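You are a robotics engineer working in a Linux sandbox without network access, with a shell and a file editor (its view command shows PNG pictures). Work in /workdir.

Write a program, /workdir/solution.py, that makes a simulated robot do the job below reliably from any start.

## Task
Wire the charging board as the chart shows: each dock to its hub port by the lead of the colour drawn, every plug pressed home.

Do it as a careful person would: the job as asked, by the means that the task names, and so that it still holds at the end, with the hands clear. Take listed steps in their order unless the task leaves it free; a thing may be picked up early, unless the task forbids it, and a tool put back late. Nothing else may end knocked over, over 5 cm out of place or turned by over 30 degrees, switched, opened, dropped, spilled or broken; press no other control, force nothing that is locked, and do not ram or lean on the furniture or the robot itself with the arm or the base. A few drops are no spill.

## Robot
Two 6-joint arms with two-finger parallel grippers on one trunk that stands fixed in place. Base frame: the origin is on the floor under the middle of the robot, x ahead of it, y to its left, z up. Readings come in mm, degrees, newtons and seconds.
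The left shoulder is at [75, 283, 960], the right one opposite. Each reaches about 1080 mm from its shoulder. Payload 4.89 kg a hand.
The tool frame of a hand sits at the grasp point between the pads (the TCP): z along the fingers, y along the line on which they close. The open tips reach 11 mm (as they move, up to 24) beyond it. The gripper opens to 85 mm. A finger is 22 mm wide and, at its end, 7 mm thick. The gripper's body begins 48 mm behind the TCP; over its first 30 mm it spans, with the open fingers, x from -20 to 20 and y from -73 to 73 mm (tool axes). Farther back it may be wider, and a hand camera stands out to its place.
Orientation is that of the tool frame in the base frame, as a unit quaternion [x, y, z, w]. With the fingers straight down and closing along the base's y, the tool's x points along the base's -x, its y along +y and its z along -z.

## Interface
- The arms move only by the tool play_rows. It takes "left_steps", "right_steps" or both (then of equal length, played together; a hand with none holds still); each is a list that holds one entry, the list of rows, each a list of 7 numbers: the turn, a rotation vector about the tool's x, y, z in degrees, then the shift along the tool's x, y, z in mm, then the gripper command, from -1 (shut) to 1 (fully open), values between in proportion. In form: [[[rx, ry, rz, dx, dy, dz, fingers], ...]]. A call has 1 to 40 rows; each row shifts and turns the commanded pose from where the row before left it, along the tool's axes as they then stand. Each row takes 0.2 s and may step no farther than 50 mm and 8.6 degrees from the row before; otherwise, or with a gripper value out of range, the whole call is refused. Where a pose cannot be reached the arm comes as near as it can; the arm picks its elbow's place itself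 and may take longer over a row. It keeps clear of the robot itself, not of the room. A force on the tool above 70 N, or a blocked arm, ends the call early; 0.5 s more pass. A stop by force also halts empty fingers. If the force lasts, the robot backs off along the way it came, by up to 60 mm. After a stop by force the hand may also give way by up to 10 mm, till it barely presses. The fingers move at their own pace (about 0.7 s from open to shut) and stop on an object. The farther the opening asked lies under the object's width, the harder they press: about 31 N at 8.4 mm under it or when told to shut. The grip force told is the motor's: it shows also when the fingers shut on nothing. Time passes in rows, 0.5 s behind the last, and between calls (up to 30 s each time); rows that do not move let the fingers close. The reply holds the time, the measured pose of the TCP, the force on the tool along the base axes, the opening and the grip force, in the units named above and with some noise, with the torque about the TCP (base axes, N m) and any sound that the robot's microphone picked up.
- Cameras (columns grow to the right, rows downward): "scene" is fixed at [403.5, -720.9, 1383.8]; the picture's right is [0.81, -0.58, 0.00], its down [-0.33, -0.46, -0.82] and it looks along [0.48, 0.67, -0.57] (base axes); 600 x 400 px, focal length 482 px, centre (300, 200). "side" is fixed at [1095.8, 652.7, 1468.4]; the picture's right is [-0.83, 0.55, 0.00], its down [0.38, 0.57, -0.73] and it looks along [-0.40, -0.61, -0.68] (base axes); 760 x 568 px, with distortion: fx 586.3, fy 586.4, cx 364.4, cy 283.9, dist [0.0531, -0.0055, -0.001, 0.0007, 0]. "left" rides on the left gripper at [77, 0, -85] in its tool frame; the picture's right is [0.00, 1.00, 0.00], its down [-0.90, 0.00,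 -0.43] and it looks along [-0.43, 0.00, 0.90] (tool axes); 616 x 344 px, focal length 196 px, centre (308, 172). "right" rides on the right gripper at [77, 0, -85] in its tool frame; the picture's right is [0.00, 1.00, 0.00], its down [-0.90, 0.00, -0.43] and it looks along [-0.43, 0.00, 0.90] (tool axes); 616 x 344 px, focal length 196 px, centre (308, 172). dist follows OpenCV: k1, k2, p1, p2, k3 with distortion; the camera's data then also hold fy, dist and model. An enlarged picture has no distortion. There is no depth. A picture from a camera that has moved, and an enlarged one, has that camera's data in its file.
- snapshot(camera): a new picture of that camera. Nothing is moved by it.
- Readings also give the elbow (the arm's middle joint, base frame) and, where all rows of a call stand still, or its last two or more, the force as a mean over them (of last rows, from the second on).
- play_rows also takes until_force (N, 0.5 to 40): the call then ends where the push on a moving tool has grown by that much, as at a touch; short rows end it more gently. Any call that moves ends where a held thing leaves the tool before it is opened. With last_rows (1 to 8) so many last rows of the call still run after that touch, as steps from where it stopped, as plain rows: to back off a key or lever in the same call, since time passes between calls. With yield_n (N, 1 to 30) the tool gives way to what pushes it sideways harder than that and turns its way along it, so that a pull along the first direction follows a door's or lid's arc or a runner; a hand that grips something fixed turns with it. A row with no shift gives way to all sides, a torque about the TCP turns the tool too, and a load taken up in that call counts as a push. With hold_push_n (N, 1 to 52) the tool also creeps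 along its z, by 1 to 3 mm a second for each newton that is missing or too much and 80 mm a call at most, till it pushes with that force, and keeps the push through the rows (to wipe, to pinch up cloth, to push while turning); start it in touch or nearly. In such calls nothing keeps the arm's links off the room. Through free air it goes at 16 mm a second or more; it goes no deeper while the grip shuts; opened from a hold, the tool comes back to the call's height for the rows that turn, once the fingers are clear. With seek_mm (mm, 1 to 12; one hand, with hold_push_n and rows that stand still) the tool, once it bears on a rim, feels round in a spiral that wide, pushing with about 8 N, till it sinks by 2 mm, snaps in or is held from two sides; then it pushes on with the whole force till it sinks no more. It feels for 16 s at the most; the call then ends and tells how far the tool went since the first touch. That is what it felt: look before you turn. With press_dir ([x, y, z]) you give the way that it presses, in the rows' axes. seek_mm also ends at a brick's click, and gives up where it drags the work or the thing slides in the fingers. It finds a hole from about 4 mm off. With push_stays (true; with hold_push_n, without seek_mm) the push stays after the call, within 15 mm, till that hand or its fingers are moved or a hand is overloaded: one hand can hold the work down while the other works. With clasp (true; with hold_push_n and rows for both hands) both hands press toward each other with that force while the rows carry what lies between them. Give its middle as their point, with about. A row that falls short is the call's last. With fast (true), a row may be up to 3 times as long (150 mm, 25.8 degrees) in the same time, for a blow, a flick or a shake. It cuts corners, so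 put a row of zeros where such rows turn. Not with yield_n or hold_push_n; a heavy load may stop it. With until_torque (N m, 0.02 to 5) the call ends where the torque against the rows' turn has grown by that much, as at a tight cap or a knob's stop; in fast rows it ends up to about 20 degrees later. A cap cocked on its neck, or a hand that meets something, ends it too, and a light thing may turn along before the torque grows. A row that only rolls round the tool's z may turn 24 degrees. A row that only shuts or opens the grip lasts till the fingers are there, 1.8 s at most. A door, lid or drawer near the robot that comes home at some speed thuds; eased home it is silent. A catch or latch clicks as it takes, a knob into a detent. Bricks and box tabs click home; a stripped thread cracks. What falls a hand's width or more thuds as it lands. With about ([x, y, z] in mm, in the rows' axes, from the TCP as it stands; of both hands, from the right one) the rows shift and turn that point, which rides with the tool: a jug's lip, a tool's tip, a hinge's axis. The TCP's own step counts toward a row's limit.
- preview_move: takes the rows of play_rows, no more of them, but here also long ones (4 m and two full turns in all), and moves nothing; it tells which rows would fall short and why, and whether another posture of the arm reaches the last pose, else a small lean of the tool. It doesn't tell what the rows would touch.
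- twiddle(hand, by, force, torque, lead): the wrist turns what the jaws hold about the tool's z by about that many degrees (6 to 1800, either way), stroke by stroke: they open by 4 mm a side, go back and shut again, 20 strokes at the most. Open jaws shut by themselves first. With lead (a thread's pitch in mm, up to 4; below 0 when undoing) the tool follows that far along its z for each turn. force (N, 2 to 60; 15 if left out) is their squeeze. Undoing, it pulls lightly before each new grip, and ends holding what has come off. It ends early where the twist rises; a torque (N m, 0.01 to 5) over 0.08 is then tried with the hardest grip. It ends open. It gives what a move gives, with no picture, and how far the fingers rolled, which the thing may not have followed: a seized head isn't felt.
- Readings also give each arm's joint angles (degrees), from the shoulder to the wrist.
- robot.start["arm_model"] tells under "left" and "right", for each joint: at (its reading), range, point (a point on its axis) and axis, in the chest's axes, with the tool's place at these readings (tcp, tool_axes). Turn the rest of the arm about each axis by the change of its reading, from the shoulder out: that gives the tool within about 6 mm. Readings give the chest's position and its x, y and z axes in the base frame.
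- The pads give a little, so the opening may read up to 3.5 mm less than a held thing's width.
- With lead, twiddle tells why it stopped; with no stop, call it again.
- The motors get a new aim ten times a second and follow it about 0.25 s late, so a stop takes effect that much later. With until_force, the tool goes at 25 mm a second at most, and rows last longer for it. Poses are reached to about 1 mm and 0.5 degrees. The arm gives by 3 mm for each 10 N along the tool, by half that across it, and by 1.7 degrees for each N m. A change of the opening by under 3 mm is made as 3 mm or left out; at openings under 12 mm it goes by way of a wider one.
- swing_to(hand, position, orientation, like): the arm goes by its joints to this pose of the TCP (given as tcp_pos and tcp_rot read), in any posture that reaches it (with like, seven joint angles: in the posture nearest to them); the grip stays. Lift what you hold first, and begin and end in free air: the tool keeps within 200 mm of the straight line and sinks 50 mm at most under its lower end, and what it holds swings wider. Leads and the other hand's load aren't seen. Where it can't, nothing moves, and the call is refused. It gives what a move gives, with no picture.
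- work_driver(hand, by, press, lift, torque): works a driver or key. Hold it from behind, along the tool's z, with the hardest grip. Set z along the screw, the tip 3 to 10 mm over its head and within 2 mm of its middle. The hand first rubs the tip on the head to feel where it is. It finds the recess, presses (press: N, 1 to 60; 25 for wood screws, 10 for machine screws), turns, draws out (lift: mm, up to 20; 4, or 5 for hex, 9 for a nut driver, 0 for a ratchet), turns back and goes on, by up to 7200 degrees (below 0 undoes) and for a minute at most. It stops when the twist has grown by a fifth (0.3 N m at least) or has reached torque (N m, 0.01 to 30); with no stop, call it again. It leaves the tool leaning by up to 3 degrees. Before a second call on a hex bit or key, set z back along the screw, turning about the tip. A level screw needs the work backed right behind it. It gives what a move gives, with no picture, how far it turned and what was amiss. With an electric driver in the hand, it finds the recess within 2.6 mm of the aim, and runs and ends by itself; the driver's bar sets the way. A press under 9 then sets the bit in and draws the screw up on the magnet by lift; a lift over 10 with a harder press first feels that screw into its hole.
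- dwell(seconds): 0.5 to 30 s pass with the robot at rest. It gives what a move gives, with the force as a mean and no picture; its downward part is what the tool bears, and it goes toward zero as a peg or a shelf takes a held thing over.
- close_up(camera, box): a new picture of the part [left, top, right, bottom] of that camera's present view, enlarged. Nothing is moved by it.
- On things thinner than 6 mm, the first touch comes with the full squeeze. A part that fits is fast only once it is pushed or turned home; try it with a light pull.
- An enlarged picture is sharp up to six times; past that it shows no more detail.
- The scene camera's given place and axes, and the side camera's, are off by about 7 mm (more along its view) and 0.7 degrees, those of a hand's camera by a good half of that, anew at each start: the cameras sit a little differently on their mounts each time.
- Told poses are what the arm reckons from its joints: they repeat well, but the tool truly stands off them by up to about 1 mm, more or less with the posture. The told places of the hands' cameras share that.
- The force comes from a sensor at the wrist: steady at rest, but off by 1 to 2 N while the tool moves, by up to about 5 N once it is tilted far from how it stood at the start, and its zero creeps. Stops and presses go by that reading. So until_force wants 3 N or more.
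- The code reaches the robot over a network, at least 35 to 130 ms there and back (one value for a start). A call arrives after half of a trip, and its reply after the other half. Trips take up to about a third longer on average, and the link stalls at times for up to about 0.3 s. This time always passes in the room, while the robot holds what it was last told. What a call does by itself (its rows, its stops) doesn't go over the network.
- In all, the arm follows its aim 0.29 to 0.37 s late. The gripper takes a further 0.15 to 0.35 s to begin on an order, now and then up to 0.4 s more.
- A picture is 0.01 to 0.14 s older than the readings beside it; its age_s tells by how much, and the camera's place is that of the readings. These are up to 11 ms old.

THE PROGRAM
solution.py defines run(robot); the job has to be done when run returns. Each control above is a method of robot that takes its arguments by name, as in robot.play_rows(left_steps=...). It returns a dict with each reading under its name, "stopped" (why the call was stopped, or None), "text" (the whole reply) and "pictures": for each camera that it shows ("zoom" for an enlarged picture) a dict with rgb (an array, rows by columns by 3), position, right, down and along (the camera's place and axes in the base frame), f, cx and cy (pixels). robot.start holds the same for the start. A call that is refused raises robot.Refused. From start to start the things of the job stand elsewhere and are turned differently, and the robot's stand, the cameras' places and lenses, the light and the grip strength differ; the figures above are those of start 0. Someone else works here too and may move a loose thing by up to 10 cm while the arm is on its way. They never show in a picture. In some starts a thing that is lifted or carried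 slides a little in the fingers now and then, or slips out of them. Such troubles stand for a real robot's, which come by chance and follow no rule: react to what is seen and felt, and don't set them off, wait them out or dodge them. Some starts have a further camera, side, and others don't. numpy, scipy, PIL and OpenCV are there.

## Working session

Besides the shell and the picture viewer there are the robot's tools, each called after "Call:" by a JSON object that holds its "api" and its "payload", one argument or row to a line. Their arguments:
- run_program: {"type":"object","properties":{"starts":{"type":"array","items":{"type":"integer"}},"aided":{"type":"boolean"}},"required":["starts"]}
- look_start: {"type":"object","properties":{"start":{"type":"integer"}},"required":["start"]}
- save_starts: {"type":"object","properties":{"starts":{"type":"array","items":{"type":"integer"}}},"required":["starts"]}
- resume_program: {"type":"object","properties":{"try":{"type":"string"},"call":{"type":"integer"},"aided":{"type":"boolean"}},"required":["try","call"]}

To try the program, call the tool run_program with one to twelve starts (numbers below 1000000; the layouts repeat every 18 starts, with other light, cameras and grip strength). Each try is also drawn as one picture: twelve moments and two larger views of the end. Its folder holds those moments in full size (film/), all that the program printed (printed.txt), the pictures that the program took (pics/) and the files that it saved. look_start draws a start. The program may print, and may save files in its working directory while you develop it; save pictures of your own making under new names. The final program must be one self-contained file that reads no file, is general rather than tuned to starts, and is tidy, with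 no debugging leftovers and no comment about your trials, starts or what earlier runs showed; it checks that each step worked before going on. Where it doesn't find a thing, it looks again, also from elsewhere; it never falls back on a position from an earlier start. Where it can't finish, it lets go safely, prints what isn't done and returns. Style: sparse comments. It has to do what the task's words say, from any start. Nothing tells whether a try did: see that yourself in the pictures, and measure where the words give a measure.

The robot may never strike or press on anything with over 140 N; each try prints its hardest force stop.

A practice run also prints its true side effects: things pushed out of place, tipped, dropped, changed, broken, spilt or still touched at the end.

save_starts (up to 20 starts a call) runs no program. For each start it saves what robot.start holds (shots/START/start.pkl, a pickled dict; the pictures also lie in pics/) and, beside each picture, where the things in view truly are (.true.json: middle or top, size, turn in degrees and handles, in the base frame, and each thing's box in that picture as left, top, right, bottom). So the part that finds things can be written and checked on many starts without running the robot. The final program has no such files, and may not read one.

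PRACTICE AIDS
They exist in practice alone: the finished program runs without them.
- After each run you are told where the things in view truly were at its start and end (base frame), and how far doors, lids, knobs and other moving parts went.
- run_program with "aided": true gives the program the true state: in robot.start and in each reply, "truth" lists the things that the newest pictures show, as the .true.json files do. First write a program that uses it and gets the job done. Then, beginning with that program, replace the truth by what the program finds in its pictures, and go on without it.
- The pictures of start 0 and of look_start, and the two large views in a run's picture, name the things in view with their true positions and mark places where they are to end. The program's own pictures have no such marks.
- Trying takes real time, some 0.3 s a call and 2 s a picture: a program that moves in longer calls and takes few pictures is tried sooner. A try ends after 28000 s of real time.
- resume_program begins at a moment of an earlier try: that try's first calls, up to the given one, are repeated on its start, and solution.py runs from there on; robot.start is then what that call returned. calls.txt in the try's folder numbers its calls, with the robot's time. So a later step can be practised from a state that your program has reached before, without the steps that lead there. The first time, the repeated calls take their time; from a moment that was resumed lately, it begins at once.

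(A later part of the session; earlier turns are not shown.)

```bash
cd /workdir && wc -l dev/p*.py && cat dev/build.sh && cat dev/p1_base.py
```

```text
  456 dev/p1_base.py
  236 dev/p2_cell.py
  565 dev/p3_job.py
  117 dev/p9_debug.py
   18 dev/pics.py
 1392 total
#!/bin/sh
cd /workdir
if [ "$1" = clean ]; then cat dev/p1_base.py dev/p2_cell.py dev/p3_job.py > solution.py
else cat dev/p1_base.py dev/p2_cell.py dev/p3_job.py dev/p9_debug.py $@ > solution.py; fi
python -c "import ast;ast.parse(open('solution.py').read())"
"""Wire the charging board as its chart shows.

One hand picks a plug off the table and lets the lead hang, the other takes the
hanging plug, and each hand presses its plug home. Millimetres and degrees.
Board frame: origin in the middle hub port, x toward the docks, z up.
Plug frame: origin in the middle of the body, x toward the tip, y across the width.
"""
import itertools
from collections import namedtuple
from functools import cached_property, lru_cache

import cv2
import numpy as np
from numpy.linalg import inv, norm
from scipy.optimize import least_squares
from scipy.spatial.transform import Rotation

X, Y, Z = np.eye(3)

Kind = namedtuple("Kind", "length width thick metal")
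HUB_PLUG = Kind(24, 17, 9, 9)
FLAT_PLUG = Kind(22, 13, 8, 7)
ROUND_PLUG = Kind(24, 11, 10, 9)
RELIEF = 9
TIP = 24  # how far the nearly shut fingers reach past the tool frame

# hue, hue tolerance, least saturation
COLOURS = {"red": (3, 11, 0.5), "orange": (23, 8, 0.66), "green": (132, 22, 0.43),
           "blue": (219, 14, 0.48), "purple": (270, 22, 0.32)}

PORTS = np.array([[0, 84 - 42 * i, 0] for i in range(5)], float)
DOCKS = np.array([[101, 160 - 80 * i, 0] for i in range(5)], float)
TABLE = -44.4
# table, board, hub, its lugs, docks, their fittings, chart ledge, chart:
# x from, x to, half width, top, slope of the near face
BLOCKS = np.array([[-900, 900, 2000, TABLE, 0], [-43, 205, 210, -32, 0], [-33, 26, 110, 0, 0],
                   [-11, 11, 129, -25, 0], [72, 189, 192, 0, 0], [128, 189, 192, 15, 0],
                   [290, 500, 124, -25, 0], [301, 500, 212, 225, 0.57]], float)

JOINT_RANGE = np.array([[-168, 168], [-93, 110], [8, 160], [-60, 265], [16, 164], [-172, 172]])


class Setback(Exception):
    """A step did not work out; the job goes on from what is then seen and felt."""


# ---------------------------------------------------------------- geometry

def unit(v):
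    return np.asarray(v, float) / norm(v)


def pose(rot=None, at=(0, 0, 0)):
    out = np.eye(4)
    if rot is not None:
        out[:3, :3] = rot
    out[:3, 3] = at
    return out


def shift(by):
    return pose(at=by)


def turn(axis, degrees):
    return pose(Rotation.from_rotvec(np.radians(degrees) * np.asarray(axis)).as_matrix())


def frame(x, y, at=(0, 0, 0)):
    x = unit(x)
    y = unit(y - x * np.dot(x, y))
    return pose(np.column_stack([x, y, np.cross(x, y)]), at)


def place(frame_, points):
    return np.asarray(points, float) @ frame_[:3, :3].T + frame_[:3, 3]


def rotvec(a, b):
    return np.degrees(Rotation.from_matrix(a[:3, :3].T @ b[:3, :3]).as_rotvec())


def twist(six):
    return pose(Rotation.from_rotvec(np.radians(six[3:])).as_matrix(), six[:3])


def leaning(yaw, lean, roll=0):
    """Fingers down, then leaning away from the robot, then turned about the vertical."""
    return turn(Z, yaw) @ turn(X, roll) @ turn(Y, 180 - lean)


def angles(tool):
    yaw, roll, pitch = Rotation.from_matrix((tool @ turn(Y, -180))[:3, :3]).as_euler("ZXY", degrees=True)
    return np.array([yaw, -pitch, roll])


def track(stations, counts, ease=1):
    """Poses through the stations, with yaw and lean changing evenly so that the wrist never winds up."""
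    points = [[*station[:3, 3], *angles(station)] for station in stations]
    legs = [np.linspace(a, b, count + 1)[1:] for a, b, count in zip(points, points[1:], counts)]
    rows = np.vstack([*points[:1] * (ease - 1), *legs, *points[-1:] * (ease - 1)])
    rows = [rows[i:i + ease].mean(0) for i in range(len(rows) - ease + 1)]
    return [shift(row[:3]) @ leaning(*row[3:]) for row in rows]


def rows_needed(a, b, step):
    yaw, lean, roll = np.abs(angles(a) - angles(b))
    return int(max(norm(a[:3, 3] - b[:3, 3]) / step, (np.hypot(yaw, lean) + roll) / 8)) + 1


# ---------------------------------------------------------------- pictures

class View:
    def __init__(self, picture, fix=np.eye(4)):
        self.rgb = picture["rgb"].astype(np.float32) / 255
        self.told = frame(picture["right"], np.asarray(picture["down"]), picture["position"])
        self.pose = self.told @ fix
        self.f = picture["f"]
        self.centre = np.array([picture["cx"], picture["cy"]]) - 0.5
        self.size = np.array(self.rgb.shape[1::-1])

    @property
    def eye(self):
        return self.pose[:3, 3]

    def project(self, points):
        local = (np.asarray(points) - self.eye) @ self.pose[:3, :3]
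        return self.centre + self.f * local[..., :2] / np.maximum(local[..., 2:], 1)

    def sees(self, points, margin=0):
        pixels = self.project(points)
        return np.all((pixels > margin) & (pixels < self.size - margin), axis=-1)

    def ray(self, pixels):
        flat = (np.asarray(pixels, float) - self.centre) / self.f
        return flat @ self.pose[:3, :2].T + self.pose[:3, 2]

    def on_level(self, pixels, z):
        ray = self.ray(pixels)
        return self.eye + ray * (z - self.eye[2]) / np.minimum(ray[..., 2:], -0.05)

    def scale(self, point):
        """Pixels per millimetre at the point."""
        return self.f / max((point - self.eye) @ self.pose[:3, 2], 1)

    @cached_property
    def masks(self):
        h, s, v = cv2.split(cv2.cvtColor(cv2.GaussianBlur(self.rgb, (0, 0), 0.7), cv2.COLOR_RGB2HSV))
        return {colour: ((np.abs((h - hue + 180) % 360 - 180) < tolerance) & (s > least) & (s * v > 0.05)
                         ).astype(np.float32) for colour, (hue, tolerance, least) in COLOURS.items()}

    @cached_property
    def clutter(self):
        return sum(self.masks.values())

    def flat(self, image, plane, half, grain):
        """The image as it lies in the x-y plane of a frame; rows run along x."""
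        return sample(image, self.project(place(plane, grid(half, grain))))


def grid(half, grain):
    xs, ys = (np.arange(-round(h / grain), round(h / grain) + 1) * grain for h in half)
    return np.stack(np.meshgrid(xs, ys, [0.0], indexing="ij"), -1)[:, :, 0]


def sample(image, pixels):
    return cv2.remap(image, pixels.astype(np.float32), None, cv2.INTER_LINEAR)


def box_distance(points, half):
    return (np.abs(points[..., :2]) - half).max(-1)


def port_face(points):
    return np.minimum(box_distance(points, (2.8, 6.3)), -box_distance(points, (11.6, 7.1)))


def match(image, pattern):
    """Normalised correlation; a faint chequer keeps blank areas from matching."""
    chequer = np.indices(image.shape).sum(0) % 2
    return cv2.matchTemplate(image + np.float32(0.02) * chequer.astype(np.float32), pattern, cv2.TM_CCOEFF_NORMED)


def socket_pattern(kind, grain):
    if kind == HUB_PLUG:
        bright = port_face(grid((14, 10), grain))
    elif kind == FLAT_PLUG:
        bright = box_distance(grid((6, 6.5), grain), (1.9, 4.8))
    else:
        bright = norm(grid((6, 6), grain), axis=-1) - 3.2
    return cv2.GaussianBlur(np.clip(bright / grain + 0.5, 0, 1).astype(np.float32), (0, 0), 0.5 / grain)


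def find_socket(view, board, at, kind, reach, grain=0.25):
    """Where the socket near `at` (board frame) appears, and how well it matches."""
    pattern = socket_pattern(kind, grain)
    half = (np.array(pattern.shape) - 1) / 2 * grain + reach
    image = view.flat(view.rgb.mean(2), board @ shift(at), half, grain)
    score = match(image, pattern)
    i, j = np.unravel_index(score.argmax(), score.shape)
    if not (0 < i < len(score) - 1 and 0 < j < len(score) - 1):
        return at, 0.0
    peak = [k + (a - c) / (2 * (a + c - 2 * b) - 1e-9)
            for k, (a, b, c) in ((i, score[i - 1:i + 2, j]), (j, score[i, j - 1:j + 2]))]
    return at + np.append((np.array(peak) - (len(score) - 1) / 2) * grain, 0), score[i, j]


def anchor(view, board, end, reach):
    """Correct the camera's place by where the socket appears; False if that doesn't show."""
    spot, score = find_socket(view, board, end.socket, end.kind, reach, 0.15)
    if score > 0.8:
        view.pose = shift(board[:3, :3] @ (end.socket - spot)) @ view.pose
    return score > 0.8


def find_hub(view, centre, reach=230):
    """The board's rough pose from the row of hub ports, or None."""
    grain = 1.5
    points = grid((16, 100), grain)
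    pattern = sum(np.clip(port_face(points - port) / grain + 0.5, 0, 1) for port in PORTS)
    pattern = cv2.GaussianBlur(pattern.astype(np.float32), (0, 0), 1)
    grey = view.rgb.min(2)
    best, board = 0.6, None
    for dz, yaw in itertools.product(range(-48, 49, 12), range(-21, 22, 3)):
        plane = shift(centre + dz * Z) @ turn(Z, yaw)
        score = match(view.flat(grey, plane, (16 + reach, 100 + reach), grain), pattern)
        if score.max() > best:
            best = score.max()
            peak = np.array(np.unravel_index(score.argmax(), score.shape)) - (np.array(score.shape) - 1) / 2
            board = plane @ shift(np.append(peak * grain, 0))
    return board


def sight_sockets(view, board, reach):
    """(socket index, kind, pixel) of each socket that shows clearly."""
    found = []
    for index, at in enumerate(np.vstack([PORTS, DOCKS])):
        if view.sees(place(board, at), 12):
            kinds = [HUB_PLUG] if index < len(PORTS) else [FLAT_PLUG, ROUND_PLUG]
            (spot, score), kind = max(((find_socket(view, board, at, k, reach), k) for k in kinds),
                                      key=lambda option: option[0][1])
            if score > 0.88:
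                found.append((index, kind, view.project(place(board, spot))))
    return found


def adjust(sightings, board):
    """Board pose and camera mounting error that best explain (view, sockets) pairs."""
    sockets = np.vstack([PORTS, DOCKS])

    def unpack(x):
        return board @ shift(x[:3]) @ turn(Z, x[3]), twist(x[4:])

    def errors(x):
        trial, fix = unpack(x)
        out = [x[4:] / [60, 60, 60, 6, 6, 6]]
        for view, found in sightings:
            view.pose = view.told @ fix
            for index, _, pixel in found:
                point = place(trial, sockets[index])
                out.append((view.project(point) - pixel) / view.scale(point))
        return np.concatenate(out)

    result = least_squares(errors, np.zeros(10), loss="soft_l1", f_scale=0.3)
    return *unpack(result.x), np.median(np.abs(errors(result.x)[6:]))


def read_chart(view, board):
    """{colour: (port index, dock index)} as drawn, or None if it can't be read."""
    grain = 1.0
    plane = board @ shift([380, 0, 90]) @ turn(Y, -60)
    rgb = view.flat(view.rgb, plane, (200, 300), grain)
    light, spread = rgb.min(2), rgb.max(2) - rgb.min(2)
    middle = light[80:-80, 150:-150]
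    paper = (light > 0.7 * np.percentile(middle, 70)) & (spread < 0.3 * rgb.max(2))
    _, labels, stats, _ = cv2.connectedComponentsWithStats(paper.astype(np.uint8))
    sheet = np.zeros(paper.shape, np.uint8)
    corners = cv2.findNonZero((labels == 1 + stats[1:, 4].argmax()).astype(np.uint8))
    cv2.fillConvexPoly(sheet, cv2.convexHull(corners), 1)
    ends = {}
    for colour in COLOURS:
        drawn = (view.flat(view.masks[colour], plane, (200, 300), grain) > 0.5) & (sheet > 0)
        icons = cv2.morphologyEx(drawn.astype(np.uint8), cv2.MORPH_OPEN, np.ones((7, 7), np.uint8))
        count, _, stats, centres = cv2.connectedComponentsWithStats(icons)
        if count < 3:
            return None
        pair = centres[1 + np.argsort(-stats[1:, 4])[:2]]
        ends[colour] = pair[np.argsort(pair[:, 1])]
    spots = np.array(list(ends.values()))
    gaps = np.diff(np.sort(spots[:, :, 0], axis=0), axis=0)
    if np.ptp(spots[:, :, 1], axis=0).max() > 30 or (gaps.max(0) > 1.4 * gaps.min(0)).any():
        return None
    ranks = np.argsort(np.argsort(-spots[:, :, 0], axis=0), axis=0)
    return {colour: (int(port), int(dock)) for colour, (port, dock) in zip(ends, ranks)}


# ---------------------------------------------------------------- plugs in pictures

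@lru_cache(None)
def plug_parts(kind):
    """Corner points of the convex parts: body, strain relief, start of the cord."""
    radius = 2.5
    around = np.radians(np.arange(0, 360, 22.5) + 11.25)
    ring = np.column_stack([0 * around, np.cos(around), np.sin(around)])
    core = np.sign(ring) * [0, kind.width / 2 - radius, kind.thick / 2 - radius]
    body = [core + (radius - bevel) * ring + sign * (kind.length / 2 - 0.5 + bevel) * X
            for sign in (-1, 1) for bevel in (0, 0.5)]

    def cone(*rings):
        return np.vstack([r * ring - (kind.length / 2 + back) * X for back, r in rings])

    return np.vstack(body), cone((0, 3.35), (RELIEF, 2.35)), cone((RELIEF - 1, 2.35), (RELIEF + 4, 2.35))


def outline(view, plug, kind):
    """Points along the plug's coloured silhouette, with their outward normals in the picture."""
    hulls = []
    for part in plug_parts(kind):
        points = place(plug, part)
        pixels = view.project(points)
        order = cv2.convexHull(pixels.astype(np.float32), returnPoints=False)[:, 0]
        edges = np.roll(pixels[order], -1, 0) - pixels[order]
        lengths = norm(edges, axis=1) + 1e-9
        hulls.append((points[order], pixels[order], edges[:, ::-1] * [1, -1] / lengths[:, None], lengths))
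    scale = view.scale(plug[:3, 3])
    all_points, all_normals = [], []
    for index, (points, _, normals, lengths) in enumerate(hulls[:2]):
        ends = np.cumsum(lengths)
        along = np.linspace(0, ends[-1], (90, 30)[index], endpoint=False)
        edge = np.searchsorted(ends, along, side="right")
        share = (1 - (ends[edge] - along) / lengths[edge])[:, None]
        spots = points[edge] * (1 - share) + np.roll(points, -1, 0)[edge] * share
        keep = view.sees(spots, 2)
        for _, corners, sides, _ in hulls[:index] + hulls[index + 1:]:
            keep &= (view.project(spots) @ sides.T - (corners * sides).sum(1)).max(1) > 0.8 * scale
        all_points.append(spots[keep])
        all_normals.append(normals[edge][keep])
    return np.vstack(all_points), np.vstack(all_normals)


def edge_offsets(view, colour, points, normals, reach, scale):
    """How far outward of each outline point the colour ends, in millimetres."""
    steps = np.linspace(-reach, reach, 21)
    pixels = view.project(points)[:, None] + normals[:, None] * (steps * scale)[:, None]
    return (2 * sample(view.masks[colour], pixels).mean(1) - 1) * reach


FREE = (30, 30, 30, 40, 40, 40)
COARSE = (4, 4, 4, 3, 3, 2, 2, 1.5, 1.5, 1, 1, 1)
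FINE = (2, 1.5, 1, 1, 0.8, 0.8)
WIDE = (7, 7, 5, *COARSE, 0.8, 0.8)


def clear_of_fingers(points, eye, tool, width):
    """Which points have no finger in front of them nor, mirroring their colour, right behind them."""
    sights = (eye - points) / norm(eye - points, axis=1)[:, None]
    x, y, z = place(inv(tool), points + sights * np.arange(-4, 30, 1.0)[:, None, None]).T
    out = np.abs(y) - width / 2
    return ~((np.abs(x) < 11.7) & (z < TIP + 0.5) & (out > -1.2) & (out < np.minimum(7.5 + TIP - z, 13))).any(1)


def fit_plug(views, colour, kind, guess, play=FREE, reaches=COARSE, tool=None):
    """The pose near `guess` that fits the silhouettes, and the share of outline that it explains."""
    plug, score = guess, 0.0
    play = np.append(play, 0.4)  # the last unknown is how far the colour bleeds
    for reach in reaches:
        moved = np.concatenate([(inv(guess) @ plug)[:3, 3], rotvec(guess, plug), [0]])
        rows, errors, shares = [np.diag(1 / play)], [-moved / play], []
        for view in views:
            points, normals = outline(view, plug, kind)
            scale = view.scale(plug[:3, 3])
            if len(points):
                inside = (view.project(points) - normals * scale)[None]
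                keep = (sample(view.clutter, inside) - sample(view.masks[colour], inside))[0] < 0.5
                if tool is not None:
                    keep &= clear_of_fingers(points, view.eye, tool, kind.width)
                points, normals = points[keep], normals[keep]
            if len(points) < 8:
                return guess, 0.0
            local = place(inv(plug), points)
            offsets = edge_offsets(view, colour, points, normals, reach, scale)
            start = view.project(points)
            slopes = [((view.project(place(plug @ step, local)) - start) * normals).sum(1) / (0.1 * scale)
                      for step in SMALL_STEPS]
            weights = (0.8 / reach) / np.hypot(1, 3 * offsets / reach) * (np.abs(offsets) < 0.97 * reach)
            rows.append(np.column_stack([*slopes, np.ones(len(points))]) * weights[:, None])
            errors.append(offsets * weights)
            misfit = np.abs(offsets - np.clip(np.median(offsets), -0.3, 0.3))
            shares.append(np.clip(1.25 - misfit / 0.5, 0, 1).sum() / max(len(points), 80 if tool is None else 15))
        plug = plug @ twist(np.linalg.lstsq(np.vstack(rows), np.concatenate(errors), rcond=None)[0][:6])
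        score = np.mean(shares) if tool is None else min(shares)
    return plug, score


SMALL_STEPS = [twist(0.1 * row) for row in np.eye(6)]

Blob = namedtuple("Blob", "pixel heading girth")


def thick_blobs(view, colour, scale):
    """Patches of the colour too thick to be cord; `scale` is one number or one for each pixel."""
    depth = (cv2.distanceTransform(view.masks[colour].astype(np.uint8), cv2.DIST_L2, 5) - 0.3) / scale
    count, labels = cv2.connectedComponents((depth > 3.0).astype(np.uint8))
    blobs = []
    for label in range(1, count):
        rows, columns = np.nonzero(labels == label)
        girth = depth[rows, columns].max()
        if len(rows) > 5 and 3.6 < girth < 16:
            pixels = np.column_stack([columns, rows])
            middle = pixels.mean(0)
            blobs.append(Blob(middle, np.linalg.svd(pixels - middle, full_matrices=False)[2][0], girth))
    return sorted(blobs, key=lambda blob: -blob.girth)


def lying_over(view, colour, scale):
    """The colours that cut this one's lead into pieces."""
    count, labels, stats, _ = cv2.connectedComponentsWithStats(view.masks[colour].astype(np.uint8))
    disc = cv2.getStructuringElement(cv2.MORPH_ELLIPSE, (2 * int(6 * scale) + 1,) * 2)
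    reached = sum(cv2.dilate((labels == label).astype(np.uint8), disc)
                  for label in range(1, count) if stats[label, 4] > 12 * scale ** 2)
    return {other for other in COLOURS if other != colour and (view.masks[other] * (reached > 1)).sum() > 6 * scale ** 2}


def meet(sights):
    """The point nearest to the rays through (view, pixel) pairs, and by how much they miss it."""
    rays = [(view.eye, unit(view.ray(pixel))) for view, pixel in sights]
    across = [np.eye(3) - np.outer(ray, ray) for _, ray in rays]
    point = np.linalg.solve(sum(across), sum(a @ eye for a, (eye, _) in zip(across, rays)))
    return point, max(norm(a @ (point - eye)) for a, (eye, _) in zip(across, rays))


Seen = namedtuple("Seen", "kind pose score")


def find_plugs(views, colour, kinds, near, within):
    """Plugs of the colour that two views show near a point, the best fit first."""
    found = []
    blobs = [thick_blobs(view, colour, view.scale(near))[:4] for view in views]
    for pair in itertools.product(*blobs):
        point, miss = meet([(view, blob.pixel) for view, blob in zip(views, pair)])
        if miss > 4 or norm(point - near) > within:
            continue
        planes = [unit(np.cross(view.ray(blob.pixel), view.pose[:3, :2] @ blob.heading))
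                  for view, blob in zip(views, pair)]
        sight = unit(sum(unit(view.eye - point) for view in views))
        axis = np.linalg.svd(np.vstack(planes + [0.15 * sight]))[2][2]
        face = Z if abs(axis[2]) < 0.7 else sight
        fits = []
        for kind, sign, roll in itertools.product(kinds, (1, -1), (0, 60, 120)):
            guess = frame(sign * axis, np.cross(face, sign * axis), point) @ turn(X, roll)
            fits.append(Seen(kind, *fit_plug(views, colour, kind, guess)))
        best = max(fits, key=lambda seen: seen.score + 0.1 * seen.pose[2, 2] ** 2)
        best = Seen(best.kind, *fit_plug(views, colour, best.kind, best.pose, reaches=FINE))
        if best.score > 0.55:
            found.append(best)
    return sorted(found, key=lambda seen: -seen.score)
```

```bash
cd /workdir && cat dev/p2_cell.py
```

```text
# ---------------------------------------------------------------- arms

# x, y, z, radius of spheres that cover the hand behind the fingers (tool frame)
HAND = np.array([[0, 0, -110, 45], [0, 0, -150, 45], [0, 0, -195, 45], [0, 0, -242, 62],
                 [-41, 0, -100, 26], [83, 0, -100, 22], [55, 0, -112, 18]], float)
CRUISE = 150


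def finger_points(opening):
    """Points on the fingers and their linkage (tool frame)."""
    inner = opening / 2
    sections = [(TIP, 11, inner + 7), (TIP - 6, 11, inner + 13), (0, 12, inner + 13), (-14, 13, inner + 15),
                (-20, 14, inner + 32), (-43, 17, inner / 2 + 50), (-68, 19, inner / 6 + 66)]
    return np.array([[x, sign * y, z] for z, half, outer in sections for x in np.linspace(-half, half, 4)
                     for y in np.linspace(inner, outer, 3) for sign in (-1, 1)])


def distance_to(blocks, points):
    x, y, z = points.T[:, :, None]
    near, far, half, top, slope = blocks.T
    ahead = (near + slope * (z - TABLE) - x) / np.hypot(1, slope)
    out = np.stack([np.maximum(ahead, x - far), np.abs(y) - half, z - top])
    return (norm(np.maximum(out, 0), axis=0) + np.minimum(out.max(0), 0)).min(1)


class Arm:
    def __init__(self, name, start):
        self.name = name
        self.side = 1 if name == "right" else -1
        self.note(start)
        self.aim = self.tool
        self.spread = 85
        self.camera = inv(self.tool) @ View(start["pictures"][name]).told
        self.fix = np.eye(4)
        self.board = None
        self.hold = None

    def note(self, reply):
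        rot = Rotation.from_quat(reply[self.name + "_tcp_rot"]).as_matrix()
        self.tool = pose(rot, reply[self.name + "_tcp_pos"])
        self.opening = reply[self.name + "_opening"]

    def spheres(self, tool):
        """Spheres that cover the arm at a tool pose, or None where it can't reach."""
        base = np.array([60, -420 * self.side, 960])
        z = tool[:3, 2]
        wrist = tool[:3, 3] - 242 * z - base
        heading = np.arctan2(wrist[1], wrist[0]) - np.arcsin(self.side * 134 / max(norm(wrist[:2]), 134))
        out, across = np.array([np.cos(heading), np.sin(heading), 0]), np.array([-np.sin(heading), np.cos(heading), 0])
        w = unit(np.cross(z, across))
        knee = wrist - 100 * w
        reach, height = knee @ out, knee[2]
        bend = np.arccos(np.clip((reach ** 2 + height ** 2 - 425 ** 2 - 392 ** 2) / (2 * 425 * 392), -1, 1))
        lift = np.arctan2(reach, height) - np.arctan2(392 * np.sin(bend), 425 + 392 * np.cos(bend))
        joints = np.degrees([heading, lift, bend, lift + bend + np.arctan2(w[2], w @ out), np.arccos(z @ across),
                             np.arctan2(np.cross(-w, tool[:3, 0]) @ z, -w @ tool[:3, 0])])
        if (joints < JOINT_RANGE[:, 0]).any() or (joints > JOINT_RANGE[:, 1]).any():
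            return None
        elbow = 425 * (np.sin(lift) * out + np.cos(lift) * Z)
        links = np.vstack([np.linspace(0 * Z, elbow, 5) + 138 * self.side * across,
                           np.linspace(elbow, reach * out + height * Z, 6), knee])
        return np.vstack([np.column_stack([place(tool, HAND[:, :3]), HAND[:, 3]]),
                          np.column_stack([links + base, np.full(len(links), 62)])])


class Cell:
    """The two arms, their cameras and what they must keep clear of."""

    def __init__(self, robot):
        self.robot = robot
        self.arms = [Arm(name, robot.start) for name in ("right", "left")]
        self.board = shift([665, 0, 785])
        self.blocks = BLOCKS[:1]
        self.heard = ""
        self.popped = False

    def other(self, arm):
        return self.arms[arm is self.arms[0]]

    def gap(self, tools, opening=None):
        """The least room that arms at these poses have to the furniture and to each other."""
        bodies, gaps = [], []
        for arm, tool in tools.items():
            spheres = arm.spheres(tool)
            if spheres is None:
                return -np.inf
            fingers = place(tool, finger_points(opening or arm.spread))
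            spheres = np.vstack([spheres, np.column_stack([fingers, np.zeros(len(fingers))])])
            gaps.append((distance_to(self.blocks, place(inv(self.board), spheres[:, :3])) - spheres[:, 3]).min())
            bodies.append(spheres)
        for a, b in itertools.combinations(bodies, 2):
            gaps.append((norm(a[:, None, :3] - b[:, :3], axis=2) - a[:, 3:] - b[:, 3]).min() - 15)
        return min(gaps)

    def play(self, paths, **options):
        """Lead arms through equally long lists of poses; True if the call was stopped."""
        for first in range(0, min(map(len, paths.values())), 40):
            steps = {}
            for arm, path in paths.items():
                rows = []
                for goal in path[first:first + 40]:
                    step = [*rotvec(arm.aim, goal), *(inv(arm.aim) @ goal)[:3, 3], arm.spread / 42.5 - 1]
                    rows.append([float(value) for value in step])
                    arm.aim = goal
                steps[arm.name + "_steps"] = [rows]
            try:
                reply = self.robot.play_rows(**steps, **options)
            except self.robot.Refused as refusal:
                for arm in paths:
                    arm.aim = arm.tool
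                raise Setback(f"a move was refused: {refusal}")
            self.heard = reply["text"]
            self.popped |= "heard: pop" in self.heard
            for arm in self.arms:
                arm.note(reply)
                if norm((arm.aim - arm.tool)[:3, 3]) > 5 or (reply["stopped"] and arm in paths):
                    arm.aim = arm.tool
            for arm in self.arms:
                if arm.hold and arm.opening < arm.hold.kind.width - 3.8:
                    arm.hold = None
                    raise Setback("a plug has left the fingers")
            if reply["stopped"]:
                return True
        return False

    @staticmethod
    def paths(stations, step=45, ease=1):
        """Rows through a list of {arm: pose}; the arms set out and arrive together."""
        ways = {arm: [arm.aim] + [station[arm] for station in stations] for arm in stations[0]}
        counts = np.max([[rows_needed(a, b, step) for a, b in zip(way, way[1:])] for way in ways.values()], axis=0)
        return {arm: track(way, counts, ease) for arm, way in ways.items()}

    def glide(self, arm, *goals, step=45):
        if self.play(self.paths([{arm: goal} for goal in goals], step)):
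            raise Setback("the arm was stopped")

    def travel(self, goals, cruise=None):
        """Move to {arm: pose}, by way of higher and wider poses where the straight way isn't free."""
        now = {arm: arm.aim for arm in self.arms}
        needed = min(self.gap(now), self.gap({**now, **goals}), 12) - 1

        def raised(arm, tool, lift):
            ends = place(inv(self.board), [arm.aim[:3, 3], goals[arm][:3, 3]])
            if cruise:
                level = cruise[arm]
            elif norm(ends[0, :2] - ends[1, :2]) < 25:
                level = -np.inf
            else:
                level = CRUISE if ends[:, 1].min() < 240 and ends[:, 1].max() > -240 else 60
            rise = max(self.board[2, 3] + level - tool[2, 3], 0) + lift
            for inward in range(0, int(0.8 * rise) + 1, 20):
                if arm.spheres(shift([30 - inward, 0, rise]) @ tool) is not None:
                    break
            return shift([-inward, 0, rise]) @ tool

        for lift, inward, apart in DETOURS:
            stations = [{arm: raised(arm, arm.aim, lift) for arm in goals},
                        {arm: raised(arm, goal, lift) for arm, goal in goals.items()}, goals]
            if inward or apart:
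                middle = {arm: shift([-inward, -arm.side * apart, 0]) @ track([stations[0][arm], stations[1][arm]], [2])[0]
                          for arm in goals}
                stations.insert(1, middle)
            paths = self.paths(distinct(stations, now), ease=5 if any(arm.hold for arm in goals) else 1)
            if all(self.gap({**now, **dict(zip(paths, tools))}) > max(needed, -8) for tools in zip(*paths.values())):
                if self.play(paths):
                    raise Setback("the arm was stopped")
                return
        raise Setback("no free way for the arms")

    def lower(self, arm, goal, point, heights):
        """Come down over the goal in stages; returns the sideways error that the point still has."""
        error = np.zeros(3)
        for stage, height in enumerate(heights):
            goal_here = shift(height * Z) @ goal
            self.glide(arm, shift(error + (height - heights[stage - 1]) * Z) @ arm.aim if stage else goal_here, step=15)
            error = np.clip(place(goal_here, point) - place(arm.tool, point), -3, 3) * [1, 1, 0]
        return error

    def push(self, arm, depth, force, nudge=(0, 0, 0)):
        """Go straight down till the force has grown by so much; True if it has."""
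        start = shift(nudge) @ arm.aim
        touched = self.play({arm: track([start, shift(-depth * Z) @ start], [int(depth / 3) + 1])}, until_force=force)
        if touched and norm((start - arm.tool)[:2, 3]) < 3:
            arm.aim = shift((arm.tool - start)[2, 3] * Z) @ start
        return touched

    def grip(self, arm, opening):
        arm.spread = opening
        self.play({arm: [arm.aim]})

    def wait(self, seconds):
        self.robot.dwell(seconds=seconds)

    def look(self, arm, point, radius):
        """A picture of what lies within `radius` of the point."""
        local = place(inv(arm.tool @ arm.camera @ arm.fix), point)
        local[2] = max(local[2], 30)
        half = np.array([308, 172]) * np.clip(196 * radius / local[2] / 172, 1 / 6, 1)
        middle = np.clip([308, 172] + 196 * local[:2] / local[2], half, [616, 344] - half)
        box = [int(round(value)) for value in (*(middle - half), *(middle + half))]
        if half[0] > 290:
            return View(self.robot.snapshot(camera=arm.name)["pictures"][arm.name], arm.fix)
        return View(self.robot.close_up(camera=arm.name, box=box)["pictures"]["zoom"], arm.fix)

    def resting(self, arm):
        return shift([480, -430 * arm.side, 1060]) @ leaning(0, 0)

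    def bring(self, arm, goal):
        """Move one arm, with the other one out of its way unless that holds something."""
        other = self.other(arm)
        if other.hold or np.allclose(other.aim, self.resting(other), atol=5):
            return self.travel({arm: goal})
        try:
            self.travel({arm: goal, other: self.resting(other)})
        except Setback:
            self.travel({other: self.resting(other)})
            self.travel({arm: goal})

    def viewpoints(self, arm, point, stances, distance):
        """Those poses, one for each (yaw, lean), from which the camera can be aimed at the point."""
        spot = arm.camera[:3, 3] + distance * unit([-0.33, 0, 0.94])
        tools = [shift(point) @ leaning(*stance) @ shift(-spot) for stance in stances]
        return [tool for tool in tools if self.gap({arm: tool}) > 12]


DETOURS = sorted(itertools.product((0, 70, 150), (0, 120), (0, 130)), key=sum)


def distinct(stations, start):
    kept = [start]
    for station in stations:
        if any(not np.allclose(goal, kept[-1][arm], atol=1e-3) for arm, goal in station.items()):
            kept.append(station)
    return kept[1:] or stations[-1:]
```

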